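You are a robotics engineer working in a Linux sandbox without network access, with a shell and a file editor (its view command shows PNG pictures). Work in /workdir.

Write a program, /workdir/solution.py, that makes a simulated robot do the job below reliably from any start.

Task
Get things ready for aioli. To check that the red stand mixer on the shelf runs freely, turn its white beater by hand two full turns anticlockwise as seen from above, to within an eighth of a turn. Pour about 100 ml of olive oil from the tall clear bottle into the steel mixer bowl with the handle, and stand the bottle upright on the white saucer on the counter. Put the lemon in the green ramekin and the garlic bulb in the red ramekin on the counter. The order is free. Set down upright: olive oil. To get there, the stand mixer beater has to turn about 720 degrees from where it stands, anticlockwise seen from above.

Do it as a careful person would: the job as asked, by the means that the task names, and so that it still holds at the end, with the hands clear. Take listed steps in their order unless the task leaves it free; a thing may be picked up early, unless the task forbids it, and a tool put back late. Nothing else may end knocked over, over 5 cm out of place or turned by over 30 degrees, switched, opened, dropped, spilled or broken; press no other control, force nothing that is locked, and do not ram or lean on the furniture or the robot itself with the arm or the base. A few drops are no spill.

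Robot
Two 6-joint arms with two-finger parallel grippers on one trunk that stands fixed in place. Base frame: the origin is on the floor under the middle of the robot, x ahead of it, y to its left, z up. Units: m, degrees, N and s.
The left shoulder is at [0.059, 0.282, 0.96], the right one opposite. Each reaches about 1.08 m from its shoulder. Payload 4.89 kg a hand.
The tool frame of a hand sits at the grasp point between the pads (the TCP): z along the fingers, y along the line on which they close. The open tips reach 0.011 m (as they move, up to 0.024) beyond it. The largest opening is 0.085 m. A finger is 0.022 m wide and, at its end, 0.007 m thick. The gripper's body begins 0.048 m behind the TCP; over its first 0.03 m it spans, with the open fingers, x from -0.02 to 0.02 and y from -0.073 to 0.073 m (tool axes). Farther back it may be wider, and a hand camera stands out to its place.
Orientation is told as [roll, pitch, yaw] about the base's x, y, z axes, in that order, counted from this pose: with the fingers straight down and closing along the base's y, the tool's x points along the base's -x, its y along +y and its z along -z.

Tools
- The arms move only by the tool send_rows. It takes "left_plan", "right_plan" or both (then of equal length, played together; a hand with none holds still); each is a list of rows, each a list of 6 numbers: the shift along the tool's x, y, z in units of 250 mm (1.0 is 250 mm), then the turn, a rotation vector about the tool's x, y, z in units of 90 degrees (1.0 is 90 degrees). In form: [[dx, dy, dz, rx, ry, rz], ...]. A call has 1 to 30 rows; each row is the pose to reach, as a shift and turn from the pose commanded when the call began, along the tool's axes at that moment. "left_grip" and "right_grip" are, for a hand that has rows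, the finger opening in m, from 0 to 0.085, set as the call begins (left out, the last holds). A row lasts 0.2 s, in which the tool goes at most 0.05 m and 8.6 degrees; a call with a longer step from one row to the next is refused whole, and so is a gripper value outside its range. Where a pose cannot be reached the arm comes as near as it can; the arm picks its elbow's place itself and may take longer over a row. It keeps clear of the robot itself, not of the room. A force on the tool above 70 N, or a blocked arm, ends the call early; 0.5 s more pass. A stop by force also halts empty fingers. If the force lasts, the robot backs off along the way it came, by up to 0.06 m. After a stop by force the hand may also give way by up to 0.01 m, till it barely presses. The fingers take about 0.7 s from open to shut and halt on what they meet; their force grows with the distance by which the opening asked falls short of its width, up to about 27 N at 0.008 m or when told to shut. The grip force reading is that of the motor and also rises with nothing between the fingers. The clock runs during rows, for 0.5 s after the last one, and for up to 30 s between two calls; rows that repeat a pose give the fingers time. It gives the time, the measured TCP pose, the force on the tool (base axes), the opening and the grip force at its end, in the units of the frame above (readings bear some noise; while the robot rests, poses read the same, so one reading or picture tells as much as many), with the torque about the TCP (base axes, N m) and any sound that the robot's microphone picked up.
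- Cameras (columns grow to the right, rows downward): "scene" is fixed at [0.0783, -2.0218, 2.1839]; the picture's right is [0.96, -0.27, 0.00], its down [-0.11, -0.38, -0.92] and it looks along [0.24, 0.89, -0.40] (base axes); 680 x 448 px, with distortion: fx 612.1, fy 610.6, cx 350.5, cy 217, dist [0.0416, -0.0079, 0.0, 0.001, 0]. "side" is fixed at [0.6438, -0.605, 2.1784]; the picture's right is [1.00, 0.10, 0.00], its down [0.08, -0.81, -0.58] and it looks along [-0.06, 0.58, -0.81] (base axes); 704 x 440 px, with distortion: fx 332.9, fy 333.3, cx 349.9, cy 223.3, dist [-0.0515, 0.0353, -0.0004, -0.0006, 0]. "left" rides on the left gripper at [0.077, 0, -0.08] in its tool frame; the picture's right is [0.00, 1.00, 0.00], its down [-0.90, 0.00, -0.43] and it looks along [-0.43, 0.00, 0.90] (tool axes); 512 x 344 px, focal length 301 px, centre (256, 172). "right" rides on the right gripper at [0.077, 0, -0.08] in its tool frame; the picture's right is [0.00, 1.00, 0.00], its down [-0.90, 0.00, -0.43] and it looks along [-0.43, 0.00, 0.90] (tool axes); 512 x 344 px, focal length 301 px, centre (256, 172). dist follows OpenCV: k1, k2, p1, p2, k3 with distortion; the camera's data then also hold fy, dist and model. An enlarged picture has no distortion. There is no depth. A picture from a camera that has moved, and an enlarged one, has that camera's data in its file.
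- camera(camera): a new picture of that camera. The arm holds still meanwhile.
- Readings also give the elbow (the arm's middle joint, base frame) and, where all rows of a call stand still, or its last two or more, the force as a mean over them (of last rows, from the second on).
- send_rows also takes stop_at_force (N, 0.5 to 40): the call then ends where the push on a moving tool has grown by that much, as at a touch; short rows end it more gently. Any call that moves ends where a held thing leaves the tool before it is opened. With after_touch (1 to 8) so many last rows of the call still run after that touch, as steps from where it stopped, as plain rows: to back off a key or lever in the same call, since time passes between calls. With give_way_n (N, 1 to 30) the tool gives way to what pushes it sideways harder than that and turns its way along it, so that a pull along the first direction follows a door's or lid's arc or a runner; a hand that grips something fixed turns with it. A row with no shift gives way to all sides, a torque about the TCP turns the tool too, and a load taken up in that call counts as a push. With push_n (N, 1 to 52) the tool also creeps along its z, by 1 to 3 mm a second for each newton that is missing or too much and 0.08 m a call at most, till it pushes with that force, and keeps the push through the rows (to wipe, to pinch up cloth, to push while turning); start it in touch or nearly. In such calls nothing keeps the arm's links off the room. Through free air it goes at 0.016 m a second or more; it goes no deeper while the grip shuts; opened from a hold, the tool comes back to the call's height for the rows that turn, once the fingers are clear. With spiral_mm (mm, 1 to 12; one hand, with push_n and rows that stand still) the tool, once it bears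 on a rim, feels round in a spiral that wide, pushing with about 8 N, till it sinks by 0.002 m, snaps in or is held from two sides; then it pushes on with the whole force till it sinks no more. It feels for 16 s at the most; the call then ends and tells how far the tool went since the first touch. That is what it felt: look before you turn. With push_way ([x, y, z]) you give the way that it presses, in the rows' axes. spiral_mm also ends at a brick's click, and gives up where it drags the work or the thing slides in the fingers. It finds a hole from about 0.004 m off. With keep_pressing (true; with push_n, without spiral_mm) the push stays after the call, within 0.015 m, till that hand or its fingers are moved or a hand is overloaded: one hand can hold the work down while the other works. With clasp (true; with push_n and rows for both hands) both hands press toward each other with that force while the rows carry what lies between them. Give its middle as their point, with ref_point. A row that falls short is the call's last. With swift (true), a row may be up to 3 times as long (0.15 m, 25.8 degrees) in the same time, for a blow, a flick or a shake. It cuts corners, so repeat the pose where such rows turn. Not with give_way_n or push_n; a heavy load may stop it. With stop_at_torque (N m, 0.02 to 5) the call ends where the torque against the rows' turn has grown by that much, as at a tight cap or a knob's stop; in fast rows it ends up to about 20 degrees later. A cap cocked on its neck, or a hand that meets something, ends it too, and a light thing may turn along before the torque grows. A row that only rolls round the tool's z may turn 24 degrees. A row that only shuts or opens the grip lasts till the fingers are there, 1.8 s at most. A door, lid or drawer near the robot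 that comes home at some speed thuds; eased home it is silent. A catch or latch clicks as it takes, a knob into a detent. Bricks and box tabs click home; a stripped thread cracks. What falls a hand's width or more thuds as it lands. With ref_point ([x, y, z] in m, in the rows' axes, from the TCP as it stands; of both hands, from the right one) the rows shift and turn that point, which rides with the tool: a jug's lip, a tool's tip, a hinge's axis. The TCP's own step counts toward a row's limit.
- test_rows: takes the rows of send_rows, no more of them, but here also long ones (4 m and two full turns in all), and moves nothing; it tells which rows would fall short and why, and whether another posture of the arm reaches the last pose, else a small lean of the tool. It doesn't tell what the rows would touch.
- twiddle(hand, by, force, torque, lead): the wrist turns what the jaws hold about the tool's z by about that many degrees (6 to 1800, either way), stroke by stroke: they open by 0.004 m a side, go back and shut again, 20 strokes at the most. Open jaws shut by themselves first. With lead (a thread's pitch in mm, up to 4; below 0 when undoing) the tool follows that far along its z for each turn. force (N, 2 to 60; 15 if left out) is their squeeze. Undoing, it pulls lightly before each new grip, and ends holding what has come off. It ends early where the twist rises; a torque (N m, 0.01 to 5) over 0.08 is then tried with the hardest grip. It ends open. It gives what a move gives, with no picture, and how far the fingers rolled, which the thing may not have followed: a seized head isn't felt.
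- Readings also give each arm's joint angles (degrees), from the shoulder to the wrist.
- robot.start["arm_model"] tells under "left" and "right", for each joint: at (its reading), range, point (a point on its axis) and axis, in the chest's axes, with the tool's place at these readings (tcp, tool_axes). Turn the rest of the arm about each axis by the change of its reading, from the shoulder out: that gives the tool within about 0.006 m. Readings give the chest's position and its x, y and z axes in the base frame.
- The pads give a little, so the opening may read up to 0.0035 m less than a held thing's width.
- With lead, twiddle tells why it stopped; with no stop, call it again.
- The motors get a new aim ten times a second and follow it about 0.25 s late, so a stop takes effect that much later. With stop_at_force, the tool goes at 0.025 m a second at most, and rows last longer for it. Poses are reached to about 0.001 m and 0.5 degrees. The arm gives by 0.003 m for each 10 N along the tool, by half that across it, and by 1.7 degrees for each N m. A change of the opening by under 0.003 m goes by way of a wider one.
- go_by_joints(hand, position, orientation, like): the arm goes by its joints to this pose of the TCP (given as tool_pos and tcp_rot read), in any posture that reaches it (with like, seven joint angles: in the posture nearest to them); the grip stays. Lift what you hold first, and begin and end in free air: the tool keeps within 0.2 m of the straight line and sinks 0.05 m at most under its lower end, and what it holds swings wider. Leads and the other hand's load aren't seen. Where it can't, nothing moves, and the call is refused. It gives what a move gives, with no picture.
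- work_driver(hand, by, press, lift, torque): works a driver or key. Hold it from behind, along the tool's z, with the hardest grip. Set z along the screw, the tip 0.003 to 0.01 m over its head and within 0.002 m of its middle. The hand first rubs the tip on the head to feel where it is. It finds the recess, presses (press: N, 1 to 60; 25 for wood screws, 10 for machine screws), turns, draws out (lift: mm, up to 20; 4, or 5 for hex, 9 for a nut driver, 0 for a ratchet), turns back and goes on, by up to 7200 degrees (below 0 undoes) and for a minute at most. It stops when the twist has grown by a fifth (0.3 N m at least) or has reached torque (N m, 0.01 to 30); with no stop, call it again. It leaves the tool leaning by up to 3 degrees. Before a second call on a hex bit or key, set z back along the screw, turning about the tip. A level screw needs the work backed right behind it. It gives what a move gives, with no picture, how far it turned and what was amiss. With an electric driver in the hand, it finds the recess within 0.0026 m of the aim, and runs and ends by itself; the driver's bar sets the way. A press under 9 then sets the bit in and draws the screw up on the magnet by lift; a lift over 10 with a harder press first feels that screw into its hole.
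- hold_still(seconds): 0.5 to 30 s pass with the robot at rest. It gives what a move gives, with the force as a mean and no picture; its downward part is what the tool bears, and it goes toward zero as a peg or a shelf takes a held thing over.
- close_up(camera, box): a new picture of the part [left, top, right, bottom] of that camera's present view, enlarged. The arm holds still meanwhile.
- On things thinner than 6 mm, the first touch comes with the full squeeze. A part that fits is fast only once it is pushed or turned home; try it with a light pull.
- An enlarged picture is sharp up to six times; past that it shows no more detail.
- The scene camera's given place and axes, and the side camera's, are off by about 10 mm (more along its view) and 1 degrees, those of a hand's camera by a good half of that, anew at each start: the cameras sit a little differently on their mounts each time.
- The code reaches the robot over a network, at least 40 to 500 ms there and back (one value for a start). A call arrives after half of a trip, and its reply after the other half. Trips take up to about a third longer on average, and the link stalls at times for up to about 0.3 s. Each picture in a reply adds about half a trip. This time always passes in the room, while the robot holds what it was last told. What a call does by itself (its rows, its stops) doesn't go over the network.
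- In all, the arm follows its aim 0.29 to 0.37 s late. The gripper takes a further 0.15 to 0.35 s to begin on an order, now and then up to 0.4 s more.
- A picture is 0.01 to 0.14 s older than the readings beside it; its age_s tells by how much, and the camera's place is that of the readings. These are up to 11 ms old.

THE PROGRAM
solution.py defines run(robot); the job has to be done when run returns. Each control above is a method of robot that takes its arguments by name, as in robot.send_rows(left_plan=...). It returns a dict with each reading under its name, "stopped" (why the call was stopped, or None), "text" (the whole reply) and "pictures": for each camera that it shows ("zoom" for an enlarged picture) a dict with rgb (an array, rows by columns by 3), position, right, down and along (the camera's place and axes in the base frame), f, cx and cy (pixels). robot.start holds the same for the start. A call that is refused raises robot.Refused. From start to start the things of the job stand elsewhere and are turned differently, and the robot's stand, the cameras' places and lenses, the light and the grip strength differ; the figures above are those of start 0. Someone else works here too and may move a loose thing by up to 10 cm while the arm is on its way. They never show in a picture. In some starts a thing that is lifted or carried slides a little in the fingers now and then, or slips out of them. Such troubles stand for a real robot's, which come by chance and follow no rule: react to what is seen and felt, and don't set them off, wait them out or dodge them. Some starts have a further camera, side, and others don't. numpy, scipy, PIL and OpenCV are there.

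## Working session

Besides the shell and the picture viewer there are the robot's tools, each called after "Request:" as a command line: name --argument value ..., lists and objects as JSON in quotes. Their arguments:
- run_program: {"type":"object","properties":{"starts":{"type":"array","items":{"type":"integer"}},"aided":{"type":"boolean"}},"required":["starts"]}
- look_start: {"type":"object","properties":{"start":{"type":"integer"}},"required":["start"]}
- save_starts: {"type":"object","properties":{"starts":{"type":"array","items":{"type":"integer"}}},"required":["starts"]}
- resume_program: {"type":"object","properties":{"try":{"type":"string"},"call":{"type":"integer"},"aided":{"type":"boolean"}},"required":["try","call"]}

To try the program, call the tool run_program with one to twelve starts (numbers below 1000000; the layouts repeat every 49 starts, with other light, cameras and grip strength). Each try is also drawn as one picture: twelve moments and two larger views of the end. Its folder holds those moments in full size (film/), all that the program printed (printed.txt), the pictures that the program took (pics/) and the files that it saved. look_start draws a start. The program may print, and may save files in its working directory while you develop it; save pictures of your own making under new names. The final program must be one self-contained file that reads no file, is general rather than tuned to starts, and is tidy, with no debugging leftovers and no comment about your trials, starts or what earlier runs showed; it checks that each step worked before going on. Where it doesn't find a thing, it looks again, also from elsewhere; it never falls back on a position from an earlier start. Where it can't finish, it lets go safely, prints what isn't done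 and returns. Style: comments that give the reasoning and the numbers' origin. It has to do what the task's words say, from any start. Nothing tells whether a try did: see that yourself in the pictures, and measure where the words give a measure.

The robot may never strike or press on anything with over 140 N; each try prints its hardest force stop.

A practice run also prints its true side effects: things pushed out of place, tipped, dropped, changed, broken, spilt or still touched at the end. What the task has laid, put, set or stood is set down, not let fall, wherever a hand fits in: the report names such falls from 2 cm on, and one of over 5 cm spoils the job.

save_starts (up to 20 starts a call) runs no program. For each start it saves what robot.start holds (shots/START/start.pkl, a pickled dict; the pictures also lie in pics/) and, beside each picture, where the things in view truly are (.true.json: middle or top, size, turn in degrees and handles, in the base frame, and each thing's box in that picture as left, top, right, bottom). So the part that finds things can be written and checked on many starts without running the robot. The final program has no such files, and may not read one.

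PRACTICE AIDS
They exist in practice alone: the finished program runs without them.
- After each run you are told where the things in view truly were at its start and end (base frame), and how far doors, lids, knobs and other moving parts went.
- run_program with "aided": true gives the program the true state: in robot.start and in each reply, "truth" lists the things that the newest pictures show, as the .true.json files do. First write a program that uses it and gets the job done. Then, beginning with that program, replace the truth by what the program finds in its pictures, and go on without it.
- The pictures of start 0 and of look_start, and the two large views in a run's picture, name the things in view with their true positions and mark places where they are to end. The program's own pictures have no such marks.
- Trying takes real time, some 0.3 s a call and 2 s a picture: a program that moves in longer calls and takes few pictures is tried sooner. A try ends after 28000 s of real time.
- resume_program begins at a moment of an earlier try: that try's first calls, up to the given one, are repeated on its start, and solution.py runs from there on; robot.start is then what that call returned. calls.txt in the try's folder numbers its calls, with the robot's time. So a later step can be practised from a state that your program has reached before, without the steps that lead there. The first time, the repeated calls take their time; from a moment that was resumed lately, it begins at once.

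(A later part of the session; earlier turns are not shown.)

```bash
cd /workdir; sed -n 260,560p dev/parts/p4_job.py
```

```text
            except Stuck as trouble:
                print(trouble)
        self.world.surveyed = {"bottle", "bowl"} <= set(self.world.things)

    # ---------------------------------------------------------------------- the beater
    def beater_poses(self, heading, tips, drop=0.0):
        """Poses with level, shut fingers whose tips are at (ahead, aside) of the beater's axis."""
        ahead, aside = level(heading), level(heading + np.pi / 2)
        p = (self.world.origin + (BEATER_PUSH_Z - drop) * UP
             + (tips[:, :1] - finger_reach(0)) * ahead + tips[:, 1:] * aside)
        return p, np.broadcast_to(tool_axes(aside, ahead), (len(p), 3, 3))

    def plan_beater(self):
        """The hand and heading that leave the most room all through a stroke."""
        tips = np.vstack([stroke_path(np.linspace(rad(105), STROKE_END, 12)), [(-0.09, 0.07), (-0.09, -0.04)]])
        best = (0.0, None, None)
        for hand in HANDS:
            for slant in rad(np.arange(-50, 51, 5)):
                heading = self.world.yaw + slant
                q = np.vstack([inverse(hand, *self.beater_poses(heading, tips)),
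                               inverse(hand, *self.beater_poses(heading, np.array([[-0.16, 0]]), 0.04))])
                gap = self.arms.gap_alone(hand, q, ("beater",), 0.0)
                score = merit(gap, q, 0.03) + 0.1 * np.minimum(gap, 0.04).mean() - 0.002 * abs(slant)
                if gap.min() > 0.004 and score > best[0]:
                    best = score, hand, heading
        if best[1] is None:
            raise Stuck("neither arm reaches the beater")
        return best[1:]

    def find_beater(self, hand):
        """Set the room's origin under the beater's axis, from two pictures taken from different sides."""
        views = []
        for _ in range(5):
            view = self.look(self.world.origin + 1.51 * UP, 0.06, (0.26, 0.36), (-10, 15), (hand,), ("beater",),
                             [view.eye for view in views])
            views += [view] if view else []
            if len(views) >= 2:
                likeness, at = find_thing("beater", views[-2:], around(self.world.origin, 0.05))
                if likeness > 0.55:
                    self.world.origin = at[:3]
                    return
        raise Stuck("the beater is not to be seen")

    def read_beater(self, hand):
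        """The heading of the beater's frame in the room, up to half turns."""
        for _ in range(3):
            likeness, at = find_thing("beater", [self.picture(hand)], self.world.origin[None])
            if likeness > 0.5:
                return at[3] - self.world.yaw
        raise Stuck("the beater's angle cannot be read")

    def turn_beater(self):
        """Push the beater round with a fingertip, half a turn a stroke, and read its angle after each."""
        self.find_beater(self.plan_beater()[0])
        hand, heading = self.plan_beater()
        self.arms.park(other(hand))
        self.arms.grip(hand, 0.0)
        (watch,), (axes,) = self.beater_poses(heading, np.array([[-0.16, 0]]), 0.04)
        self.arms.go(hand, inverse(hand, watch, axes))
        for _ in range(14):
            seen = self.read_beater(hand)
            # The frame looks the same every half turn; a stroke ends far nearer than that to its aim.
            self.turned = seen if self.turned is None else self.turned + wrap(seen - self.turned, np.pi)
            if self.beater_goal is None:
                self.beater_goal = self.turned + 4 * np.pi
            missing = self.beater_goal - self.turned
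            if abs(missing) < rad(10):
                self.arms.grip(hand, OPEN)
                return f"the beater has turned {720 - np.degrees(missing):.0f} degrees"
            self.stroke(hand, heading, missing)
            self.arms.line(hand, watch, axes)
        raise Stuck("the beater does not follow the finger")

    def stroke(self, hand, heading, missing):
        """One push on the nearer wing, by at most the missing angle; mirrored if that is below 0."""
        way = np.sign(missing)
        wing = wrap(way * (self.turned + self.world.yaw - heading) - rad(208), np.pi) + rad(208)
        end = min(STROKE_END, wing + abs(missing))
        angles = np.linspace(wing - rad(15), end, 300)
        tips = stroke_path(angles)
        if wing < np.pi:  # come in well to the side of the wire
            tips[:, 1] += 0.012 * np.clip(1 - (angles - angles[0]) / rad(20), 0, 1)
        ends = np.array([(-0.085, tips[0, 1]), (-0.085, tips[-1, 1])])
        (before, after), _ = self.beater_poses(heading, ends * [1, way])
        p, axes = self.beater_poses(heading, tips * [1, way])
        self.arms.line(hand, before, axes[0])
        # The beater takes under 2 N; much more means that the finger is on something else.
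        stopped = self.arms.line(hand, p[0], stop_at_force=10) or self.arms.follow(hand, p, axes, stop_at_force=10)
        if stopped:
            at = (self.arms.pose(hand)[0] - self.world.origin) @ level(heading + np.pi / 2)
            after = self.beater_poses(heading, np.array([[-0.085, at]]))[0][0]
            end = max(wing, angles[np.argmin(np.linalg.norm(p - self.arms.pose(hand)[0], axis=1))])
        self.turned += way * (end - wing)
        self.arms.line(hand, after, pace=0.5)

    # ---------------------------------------------------------------- lemon and garlic
    def plan_pick(self, hand, fruit, slant):
        """(merit, TCP, axes) of the best grip across the fruit, tilted by about the slant."""
        closing = (self.lemon_heading + rad([82, 90, 98, -82, -90, -98]) if fruit == "lemon"
                   else rad(np.arange(0, 360, 15)))
        closing, tilt, lean = mesh(closing, rad(np.arange(-60, 61, 10)), rad([-12, 0, 12]))
        y = level(closing)
        axes = turn(level(closing - np.pi / 2), lean) @ turn(y, tilt) @ tool_axes(y, -UP)
        p = self.world.things[fruit] + FRUIT_WAIST[fruit] * UP - FRUIT_AHEAD * axes[..., 2]
        way = np.concatenate([p - np.linspace(0, HOVER, 5)[:, None, None] * axes[..., 2], [p + HOVER * UP]])
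        q = inverse(hand, way, np.broadcast_to(axes, way.shape + (3,)))
        # The tips come near the counter in any grip, so the things around count apart from it.
        gap = self.arms.gap_alone(hand, q, (fruit,), OPEN, None)
        around = self.arms.gap_alone(hand, q, (fruit, "counter"), OPEN, None)
        score = merit(np.where(gap < 0.002, -1, around), q, 0.03) - 0.008 * np.abs(tilt - slant) - 0.03 * np.abs(lean)
        if fruit == "lemon":
            score -= 0.03 * np.abs(np.cos(closing - self.lemon_heading))
        score -= 0.001 * np.nan_to_num(np.linalg.norm((q[-2] - self.world.joints[hand]) * JOINT_WEIGHT, axis=1))
        best = np.argmax(score)
        return score[best], p[best], axes[best]

    def plan_place(self, hand, fruit, cup, picked):
        """(merit, TCP, axes) that bring the fruit, picked with those axes, lowest into the ramekin."""
        closing, tilt = mesh(rad(np.arange(0, 360, 15)), rad(np.arange(-60, 61, 7.5)))
        y = level(closing)
        axes = turn(y, tilt) @ tool_axes(y, -UP)
        slope = np.arccos(np.clip(axes[:, 2] @ picked[2], -1, 1))  # how far the fruit is tipped
        # Beside the fruit there is no room in the ramekin for the fingers to open: they would jam
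        # in it and lift it. So their lowest corner stays just over its rim.
        corner = finger_reach(FRUIT_SIZE[fruit][1]) * np.cos(tilt) + 0.011 * np.abs(np.sin(tilt))
        p = (self.world.things[cup] - FRUIT_AHEAD * axes[..., 2]) * [1, 1, 0] + (RAMEKIN_RIM_Z + 0.001 + corner)[:, None] * UP
        way = p + np.linspace(0, OVER_CUP, 3)[:, None, None] * UP
        q = inverse(hand, way, np.broadcast_to(axes, way.shape + (3,)))
        around = self.arms.gap_alone(hand, q, (fruit, cup, "counter"), OPEN, None)
        rim = self.arms.gap_alone(hand, q[0], (fruit,), OPEN, None)
        score = merit(np.where(rim < 0, -1, around), q, 0.025) - 0.01 * np.abs(tilt)
        # The lemon is longer than the ramekin is wide: it only goes in end first.
        score -= 0.03 * np.maximum(LEMON_SLOPE - slope, 0) if fruit == "lemon" else 0.002 * slope
        # With the camera's side of the hand turned up, the fruit hides the ramekin below it.
        score -= 0.004 * np.maximum(axes[:, 2, 0], 0)
        score -= 0.001 * np.nan_to_num(np.linalg.norm((q[-1] - self.world.joints[hand]) * JOINT_WEIGHT, axis=1))
        best = np.argmax(score)
        return score[best], p[best], axes[best]

    def holds(self, hand, name):
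        """Whether the fingers press on something as wide as that thing."""
        return self.arms.squeeze(hand) > 2 and (0.059 if name == "bottle" else 0.04) < self.arms.width(hand) < 0.074

    def take(self, hand, name, p, load):
        """Go the last centimetres to a thing and grip it: the bottle hard, a fruit gently. Whether it is held."""
        axes, before = self.arms.commanded[hand][1], self.arms.commanded[hand][0]
        if not self.arms.line(hand, p, stop_at_force=2.5 if name == "bottle" else 5):
            for opening in [0.0] if name == "bottle" else np.arange(FRUIT_SIZE[name][1] + 0.001, 0.04, -SQUEEZE_STEP):
                self.arms.grip(hand, opening)
                if self.arms.squeeze(hand) > FRUIT_SQUEEZE:
                    break
        if not self.holds(hand, name):
            self.arms.grip(hand, OPEN)
            self.arms.line(hand, before, pace=0.3)
            return False
        self.held, self.world.load[hand] = (hand, name, p, axes), load
        del self.world.things[name]
        return True

    def release(self, hand, at):
        """Open the fingers, and note where the thing is left."""
        self.arms.grip(hand, OPEN)
        self.world.things[self.held[1]] = at
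        self.held, self.world.load[hand] = None, None

    def check_hold(self):
        if not self.holds(*self.held[:2]):
            raise Stuck(f"the {self.held[1]} has slipped in the fingers")

    def pick(self, hand, fruit, slant):
        def hover():
            score, p, axes = self.plan_pick(hand, fruit, slant)
            if score < -0.03:
                raise Stuck(f"there is no room to grip the {fruit}")
            self.arms.go(hand, inverse(hand, p - HOVER * axes[:, 2], axes))
            return p, axes

        p, axes = self.approach(fruit, hand, hover)
        self.arms.line(hand, p - 0.06 * axes[:, 2], pace=0.5)
        if not self.take(hand, fruit, p, np.array([(0, 0, FRUIT_AHEAD, FRUIT_SIZE[fruit][0] / 2)])):
            raise Stuck(f"the fingers have missed the {fruit}")
        self.arms.shift(hand, HOVER * UP, pace=0.4)
        self.check_hold()

    def place(self, hand, fruit, cup):
        """Lower the fruit into the ramekin as far as the fingers go, and let go."""
        def hover():
            score, p, axes = self.plan_place(hand, fruit, cup, self.held[3])
            if score < -0.06:
                raise Stuck(f"the {cup} is out of reach")
            self.arms.go(hand, inverse(hand, p + OVER_CUP * UP, axes), pace=0.6)
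            self.check_hold()
            return p, axes

        p, _ = self.approach(cup, hand, hover)
        self.arms.line(hand, p + 0.04 * UP, pace=0.4)
        if self.arms.line(hand, p, stop_at_force=3) and self.arms.pose(hand)[0][2] > p[2] + 0.012:
            self.arms.line(hand, p + OVER_CUP * UP, pace=0.4)
            raise Stuck(f"the {fruit} has met the rim of the {cup}")
        self.release(hand, self.world.things[cup] + (RAMEKIN_FLOOR_Z - COUNTER_Z) * UP)
        self.arms.line(hand, p + OVER_CUP * UP, pace=0.4)

    def lies_in(self, fruit, cup, hand):
        """Whether a picture from above shows the fruit's colour in the middle of the ramekin."""
        views = []
        for _ in range(3):
            view = self.look(self.world.things[cup] + 0.04 * UP, 0.05, (0.2, 0.36), (50, 90), (hand,), (cup, fruit),
                             [view.eye for view in views]) or self.look_at(cup, (hand,), views)
            if view:
                views.append(view)
                self.recognise(cup, [view], 0.03)
                pixels, _ = view.project(around(self.world.things[cup] + 0.045 * UP, 0.02))
                if sample(view.share(IN_CUP[fruit]), pixels).mean() > 0.35:
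                    return True
        return False

    def put_in(self, fruit, cup):
        def worth(option):
            score, _, axes = self.plan_pick(option[0], fruit, option[1])
            return score + self.plan_place(option[0], fruit, cup, axes)[0]

        for name in {fruit, cup} - set(self.world.things):
            self.locate(name, *HANDS)
        slants = [-LEMON_SLOPE / 2, LEMON_SLOPE / 2] if fruit == "lemon" else [0.0]
        hand, slant = max(((h, s) for h in HANDS for s in slants), key=worth)
        self.locate(cup, hand)
        self.locate(fruit, hand)
        hand, slant = max(((h, s) for h in HANDS for s in slants), key=worth)
        self.arms.park(other(hand))
        self.pick(hand, fruit, slant)
        self.place(hand, fruit, cup)
        if not self.lies_in(fruit, cup, hand):
            self.world.things[fruit] = self.world.things[cup]
            raise Stuck(f"the {fruit} is not to be seen in the {cup}")
        return f"the {fruit} is in the {cup}"

    # ------------------------------------------------------------------------- the oil
    def plan_side_grip(self, hand, pitch, foot, near=None):
        """(merit, heading) for coming level to the bottle, or leaving it, where its foot is."""
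        heading = rad(np.arange(-180, 180, 5))
        p = foot + GRIP_HEIGHT * UP
        way = np.concatenate([p - np.linspace(0, HOVER, 4)[:, None, None] * level(heading),
                              [p + LIFT * UP + 0 * level(heading)]])
        q = inverse(hand, way, np.broadcast_to(bottle_axes(heading, pitch), way.shape + (3,)))
        gap = self.arms.gap_alone(hand, q, ("bottle",), OPEN, None)
        # The bottle's upper part must clear the arm and the room, held as well as from the hover.
        for i, back in ((0, 0.0), (3, HOVER)):
            neck = bottle_balls(pitch)[3:] + np.append(back * bottle_axes(0.0, pitch)[0], 0)
            gap[i] = self.arms.gap_alone(hand, q[i], ("bottle",), OPEN, neck)
        # With the last two joints near their middles, the way to and from the pouring is free.
        score = merit(gap, q, 0.035) - 0.003 * np.nan_to_num(np.abs(q[0, :, 4] - np.pi / 2) + np.abs(q[0, :, 5]))
        if near is not None:
            score -= 0.003 * np.abs(wrap(heading - near))
        return score.max(), heading[np.argmax(score)]

    def plan_pour(self, hand, pitch, near):
        """(merit, heading, swing, short) for pouring, if possible near a given heading.

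        The hand rolls about its heading (a swing of 90 degrees), so that the pads bear the bottle
        flat on. Any skew from that turns a part of the 0.4 N m of the tilted bottle onto the pads'
        friction, which holds 0.1 to 0.2 N m; beyond that, it swings in the fingers.
        """
        heading, side, skew, short = mesh(rad(np.arange(-180, 180, 5)), [1, -1], rad([-10, -5, 0, 5, 10]), [0.005, 0.025])
        swing = side * np.pi / 2 + skew
        states = pour_states(self.world.things["bowl"], heading, swing, short, SPOUT_Z[0][:, None])
        q = inverse(hand, *bottle_poses(states, pitch))
        gap = self.arms.gap_alone(hand, q, ("bottle",), 0.069, bottle_balls(pitch))
        score = merit(gap, q, 0.03) - 0.06 * np.abs(skew) - 0.2 * short - 0.005 * np.abs(wrap(heading - near))
        best = np.argmax(score)
        return score[best], heading[best], swing[best], short[best]

    def saucer_floor(self):
        return self.world.things["saucer"] + (SAUCER_FLOOR_Z - COUNTER_Z) * UP

    def carry(self, hand, goal):
        """Take the bottle to a state, never tilted so far that it runs."""
        start = bottle_state(*self.arms.commanded[hand], self.pitch)
        goal = np.concatenate([goal[:3], [start[3] + wrap(goal[3] - start[3])], goal[4:]])
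        # On the way it may lean by up to 35 degrees, which takes the wrist round its straight position.
        low = np.append(np.minimum(start, goal)[:4] - [0.25, 0.25, 0, 1], rad([-25, -25]))
        high = np.append(np.maximum(start, goal)[:4] + [0.25, 0.25, 0.2, 1], rad([25, 25]))
        self.arms.travel(hand, start, goal, lambda states: inverse(hand, *bottle_poses(states, self.pitch)),
                         lambda: self.arms.rng.uniform(low, high), np.array([1, 1, 1, 0.3, 0.3, 0.3]), 0.5)

    def heading(self, hand):
        return bottle_state(*self.arms.commanded[hand], self.pitch)[3]

    def stays(self, name, hand):
        """Whether a thing is still in its place. The bottle fills this hand's picture, so the other looks."""
        planned = self.world.things[name]
        self.check_hold()
        self.locate(name, other(hand))
        self.arms.park(other(hand))
        self.check_hold()
        return np.linalg.norm(self.world.things[name] - planned) < UNMOVED

    def weigh(self, hand, seconds, running=False):
        """Add a weighing of the bottle to the record, and work out the flow from all of them."""
        weight = -self.arms.note(self.robot.hold_still(seconds=seconds))[hand + "_mean force"][2]
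        self.check_hold()
        # The oil that should be poured weighs 0.9 N, the whole bottle some 6 N.
```

```bash
cd /workdir; sed -n 560,730p dev/parts/p4_job.py; cat dev/spy.py; cat build.sh dev/build.sh 2>/dev/null
```

```text
        # The oil that should be poured weighs 0.9 N, the whole bottle some 6 N.
        if weight < (self.weighings[0][1] - 2.5 if self.weighings else 3):
            raise Stuck("the bottle rests on something")
        self.weighings.append((self.run_time + running * seconds / 2, weight, seconds))
        times, weights, lengths = np.array(self.weighings).T
        # Least squares for weight = full weight - flow * time run, with the usual flow as one more row.
        trust = np.append(np.sqrt(lengths) / WEIGHT_NOISE, 1 / FLOW_DOUBT)
        rows = np.vstack([np.column_stack([np.ones_like(times), -OIL_WEIGHT * times]), [0, 1]])
        self.flow = np.linalg.lstsq(rows * trust[:, None], np.append(weights, FLOW) * trust, rcond=None)[0][1]

    def poured(self):
        return self.flow * self.run_time

    def take_bottle(self, hand):
        def hover():
            foot = self.world.things["bottle"]
            score, heading = self.plan_side_grip(hand, self.pitch, foot)
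            if score < -0.005:
                raise Stuck("there is no room to grip the bottle")
            p, axes = side_grip(foot, heading), bottle_axes(heading, self.pitch)
            self.arms.go(hand, inverse(hand, p - HOVER * level(heading), axes))
            return p, axes

        p, _ = self.approach("bottle", hand, hover)
        self.arms.line(hand, p - 0.06 * level(self.heading(hand)), pace=0.4)
        if not self.take(hand, "bottle", p, bottle_balls(self.pitch)):
            raise Stuck("the fingers do not get round the bottle")
        # It is weighed just clear of the counter: half a minute brings the noise down to 3 ml.
        self.arms.shift(hand, 0.025 * UP, pace=0.2)
        self.check_hold()
        self.weigh(hand, 2 if self.weighings else 30)
        self.arms.line(hand, p + LIFT * UP, pace=0.3)
        self.check_hold()

    def over_bowl(self, hand):
        """Bring the bottle over the bowl, just short of running. Returns a function that tips it to a tilt."""
        def tip(end):
            start = np.linalg.norm(bottle_state(*self.arms.commanded[hand], self.pitch)[4:])
            states = pour_states(self.world.things["bowl"], heading, swing, short, np.linspace(start, end, 200))
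            return self.arms.follow(hand, *bottle_poses(states, self.pitch), 0.6)

        for _ in range(4):
            score, heading, swing, short = self.plan_pour(hand, self.pitch, self.heading(hand))
            if score < -0.02:
                raise Stuck("the bowl is out of reach")
            self.carry(hand, pour_states(self.world.things["bowl"], heading, swing, short, SAFE_TILT))
            if self.stays("bowl", hand):
                return tip
        raise Stuck("the bowl does not stay where it is seen")

    def pour(self, hand):
        """Pour by weight: four fifths at first, then what a long weighing finds missing."""
        for aim, settle in ((0.8 * OIL_WANTED, 30), (OIL_WANTED, 15), (OIL_WANTED, 15)):
            if self.poured() > aim - 6:
                continue
            tip = self.over_bowl(hand)
            try:
                if tip(POUR_TILT):
                    raise Stuck("the bottle has met something over the bowl")
                before, began = self.run_time + TIPPING_TIME, self.arms.readings["clock"]
                while True:
                    self.run_time = before + self.arms.readings["clock"] - began
                    left = aim / max(self.flow, 1.0) - self.run_time
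                    if left < 0.5:
                        break
                    self.weigh(hand, min(left, 5), running=True)
            finally:
                tip(SAFE_TILT)
            self.weigh(hand, settle)

    def stand_bottle(self, hand):
        """Lower the bottle onto the saucer until it bears, let go and back out."""
        seen = find_pitch(self.picture(hand), *self.arms.pose(hand))
        if seen < self.pitch - rad(8):
            # It has swung in the fingers. Where the hand cannot make up for all of that, the bottle
            # rights itself from up to 20 degrees as they open.
            self.pitch = max(seen, LEAST_PITCH)
            self.world.load[hand] = bottle_balls(self.pitch)
        for _ in range(4):
            foot = self.saucer_floor()
            score, heading = self.plan_side_grip(hand, self.pitch, foot, self.heading(hand))
            if score < -0.005:
                raise Stuck("the saucer is out of reach")
            self.carry(hand, np.array([*(side_grip(foot, heading) + LIFT * UP), heading, 0, 0]))
            if self.stays("saucer", hand):
                break
        else:
            raise Stuck("the saucer does not stay where it is seen")
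        if not self.arms.line(hand, side_grip(foot, heading) - 0.03 * UP, stop_at_force=4):
            raise Stuck("the bottle does not touch the saucer")
        self.release(hand, foot)
        self.arms.shift(hand, -HOVER * level(heading), pace=0.3)

    def oil(self):
        def worst(option):
            score, heading = self.plan_side_grip(*option, self.world.things["bottle"])
            return min(score, self.plan_pour(*option, heading)[0],
                       self.plan_side_grip(*option, self.saucer_floor(), heading)[0]) - 0.02 * option[1]

        for name in ("saucer", "bowl", "bottle"):
            self.locate(name, *HANDS)
        if self.poured() < OIL_WANTED - 10 or not self.on_saucer():
            hand, self.pitch = max(((h, p) for h in HANDS for p in PITCHES), key=worst)
            self.arms.park(other(hand))
            self.take_bottle(hand)
            if self.poured() < OIL_WANTED - 10:
                self.pour(hand)
            self.stand_bottle(hand)
            self.locate("bottle", *HANDS)
        if not self.on_saucer():
            raise Stuck("the bottle does not stand on the saucer")
        if abs(self.poured() - OIL_WANTED) > 20:
            raise Stuck(f"{self.poured():.0f} ml of oil are in the bowl")
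        return f"{self.poured():.0f} ml of oil are in the bowl, and the bottle stands on the saucer"

    def on_saucer(self):
        """Whether the bottle's foot lies within the saucer's flat middle."""
        return np.linalg.norm((self.world.things["bottle"] - self.world.things["saucer"])[:2]) < 0.025

    # -------------------------------------------------------------------- after trouble
    def let_go(self):
        """Set down what a hand still has where it came from, and open both hands."""
        if self.held:
            hand, name, p, axes = self.held
            empty = self.arms.squeeze(hand) < 1
            if not empty:
                if np.linalg.norm((self.arms.pose(hand)[0] - p)[:2]) > 0.01:
                    if name == "bottle":  # higher if it hangs by its neck
                        self.carry(hand, bottle_state(p + LIFT * (2 - self.holds(hand, name)) * UP, axes, self.pitch))
                    else:
                        self.arms.go(hand, inverse(hand, p + HOVER * UP, axes), pace=0.6)
                self.arms.line(hand, p - 0.002 * UP, stop_at_force=3)
            self.release(hand, np.append(self.arms.pose(hand)[0][:2], COUNTER_Z))
            if name == "bottle":  # it may stand between the fingers even if they have lost it
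                self.arms.shift(hand, -HOVER * level(self.heading(hand)), stop_at_force=10)
            elif not empty:
                self.arms.line(hand, p - HOVER * axes[:, 2], pace=0.4)
        for hand in HANDS:
            if self.arms.width(hand) < OPEN - 0.001:
                self.arms.park(hand)
                self.arms.grip(hand, OPEN)


def run(robot):
    cook = Cook(robot)
    steps = {"turn the beater": cook.turn_beater,
             "put the lemon in the green ramekin": lambda: cook.put_in("lemon", "green ramekin"),
             "put the garlic in the red ramekin": lambda: cook.put_in("garlic", "red ramekin"),
             "pour the oil and stand the bottle on the saucer": cook.oil}
    try:
        cook.find_all()
        # A step gets three tries, and a last one after the others.
        for task in [task for task in steps for _ in range(3)] + list(steps):
            if task in steps:
                try:
                    print("Done:", steps[task]())
                    del steps[task]
                except Stuck as trouble:
                    print(f"Trouble while trying to {task}: {trouble}")
                    cook.let_go()
        for hand in HANDS:
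            cook.arms.park(hand)
    except Stuck as trouble:
        print("Cannot go on:", trouble)
    for task in steps:
        print("Not done:", task)

# ---- development logging
import pickle,time,traceback
def _named(tr):
    T={}
    for x in tr or []:
        n={'olive oil bottle':'bottle','mixer bowl':'bowl','garlic bulb':'garlic','stand mixer beater':'beater'}.get(x['name'],x['name'])
        T.setdefault(n,[]).append(x)
    return T
_run=run
def run(robot):
    np.set_printoptions(precision=3,suppress=True,linewidth=200); LOG=open('log.txt','w',buffering=1); S={'pics':[],'clock':0,'truth':{},'n':0}; t0=time.time()
    def say(*a): print(f"{S['clock']:.0f}s c{S['n']} p{len(S['pics'])-1}",*a,file=LOG)
    class R:
        Refused=robot.Refused; start=robot.start
        def __getattr__(s,k):
            def f(**kw):
                r=getattr(robot,k)(**kw); S['n']+=1; S['clock']=r.get('clock',S['clock']); S['reply']=r
                if r.get('truth'): S['truth']=_named(r['truth'])
                if r.get('stopped'): say('stopped',str(r['stopped'])[:100])
                if 'thud' in r.get('text',''): say('SOUND',[l for l in r['text'].splitlines() if 'thud' in l])
                return r
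            return f
    def spy(cls,name,show):
        old=getattr(cls,name)
        def new(s,*a,**k):
            try: r=old(s,*a,**k)
            except Stuck as e: say(name,'STUCK',e); raise
            x=show(s,a,r)
            if x is not None: say(name,x)
            return r
        setattr(cls,name,new)
    def pic(s,a,r):
        S['cook']=s; W=s.world; h=a[0]; rep=a[1] if len(a)>1 else S['reply']
        S['pics'].append(dict(hand=h,pic=rep['pictures'][h],truth=rep.get('truth'),opening=dict(W.opening),joints=dict(W.joints),load=dict(W.load),clock=S['clock'],tag=''))
    spy(Cook,'picture',pic)
    spy(Cook,'find_all',lambda s,a,r:(s.world.origin,round(np.degrees(s.world.yaw),1),s.world.things,s.world.surveyed,'real',round(time.time()-t0)))
    spy(Cook,'find_beater',lambda s,a,r:s.world.origin)
    spy(Cook,'read_beater',lambda s,a,r:round(np.degrees(r)))
    spy(Cook,'recognise',lambda s,a,r:(a[0],bool(r)) if not r else None)
    spy(Cook,'take',lambda s,a,r:(a[0],a[1],r,s.arms.width(a[0]),s.arms.squeeze(a[0])))
    spy(Cook,'release',lambda s,a,r:(a[0],s.arms.pose(a[0])[0],s.arms.pose(a[0])[1][:,2]))
    spy(Cook,'check_hold',lambda s,a,r:(s.arms.width(s.held[0]),s.arms.squeeze(s.held[0])) if s.held[1]!='bottle' else None)
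    spy(Cook,'lies_in',lambda s,a,r:(a[0],r))
    spy(Cook,'let_go',lambda s,a,r:'')
    spy(Cook,'weigh',lambda s,a,r:(np.round(s.weighings[-1],2),round(s.flow,2),s.arms.width(a[0])))
    spy(Driver,'travel',lambda s,a,r:None)
    spy(Driver,'send',lambda s,a,r:('resync',(s.pose(a[0])[0]-a[1][-1]),np.degrees(Rotation.from_matrix(a[2][-1].T@s.pose(a[0])[1]).magnitude()).round(1)) if not r and np.abs(s.commanded[a[0]][0]-a[1][-1]).max()>0 else None)
    g=globals(); old=g['find_thing']
    def ft(name,views,places):
        r=old(name,views,places); T=S['truth'].get('ramekin' if 'ramekin' in name else name,[])
        e=min([np.linalg.norm(np.array(t['centre'][:2])-(name=='bowl')*0.0185*level(rad(t.get('yaw',0)))[:2]-r[1][:2]) for t in T],default=-.001)
        say('  find',name,len(views),len(places),round(float(r[0]),2),r[1],'err',round(e*1000)); return r
    g['find_thing']=ft
    ofp=g['find_pitch']
    def fp(*a): r=ofp(*a); say('pitch seen',round(np.degrees(r)),'held',round(np.degrees(S['cook'].pitch))); return r
    g['find_pitch']=fp
    spy(Cook,'plan_pour',lambda s,a,r:(a[0],round(r[0],3),np.degrees(r[1:3]),r[3]) if s.held else None)
    try: _run(R())
    except Exception: traceback.print_exc(file=LOG); print('CRASH')
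    say('end real',round(time.time()-t0)); W=S['cook'].world
    pickle.dump(dict(start=robot.start,log=S['pics'],origin=W.origin,yaw=W.yaw,mounts=W.mounts),open('views.pkl','wb'))
cd /workdir; cat dev/parts/p1_geometry.py dev/parts/p2_vision.py dev/parts/p3_driver.py dev/parts/p4_job.py "$@" > solution.py
```

```bash
cd /workdir/dev; sh build.sh dev/spy.py; python3 -c "import ast;ast.parse(open('/workdir/solution.py').read())"
```

```text
(no output)
```

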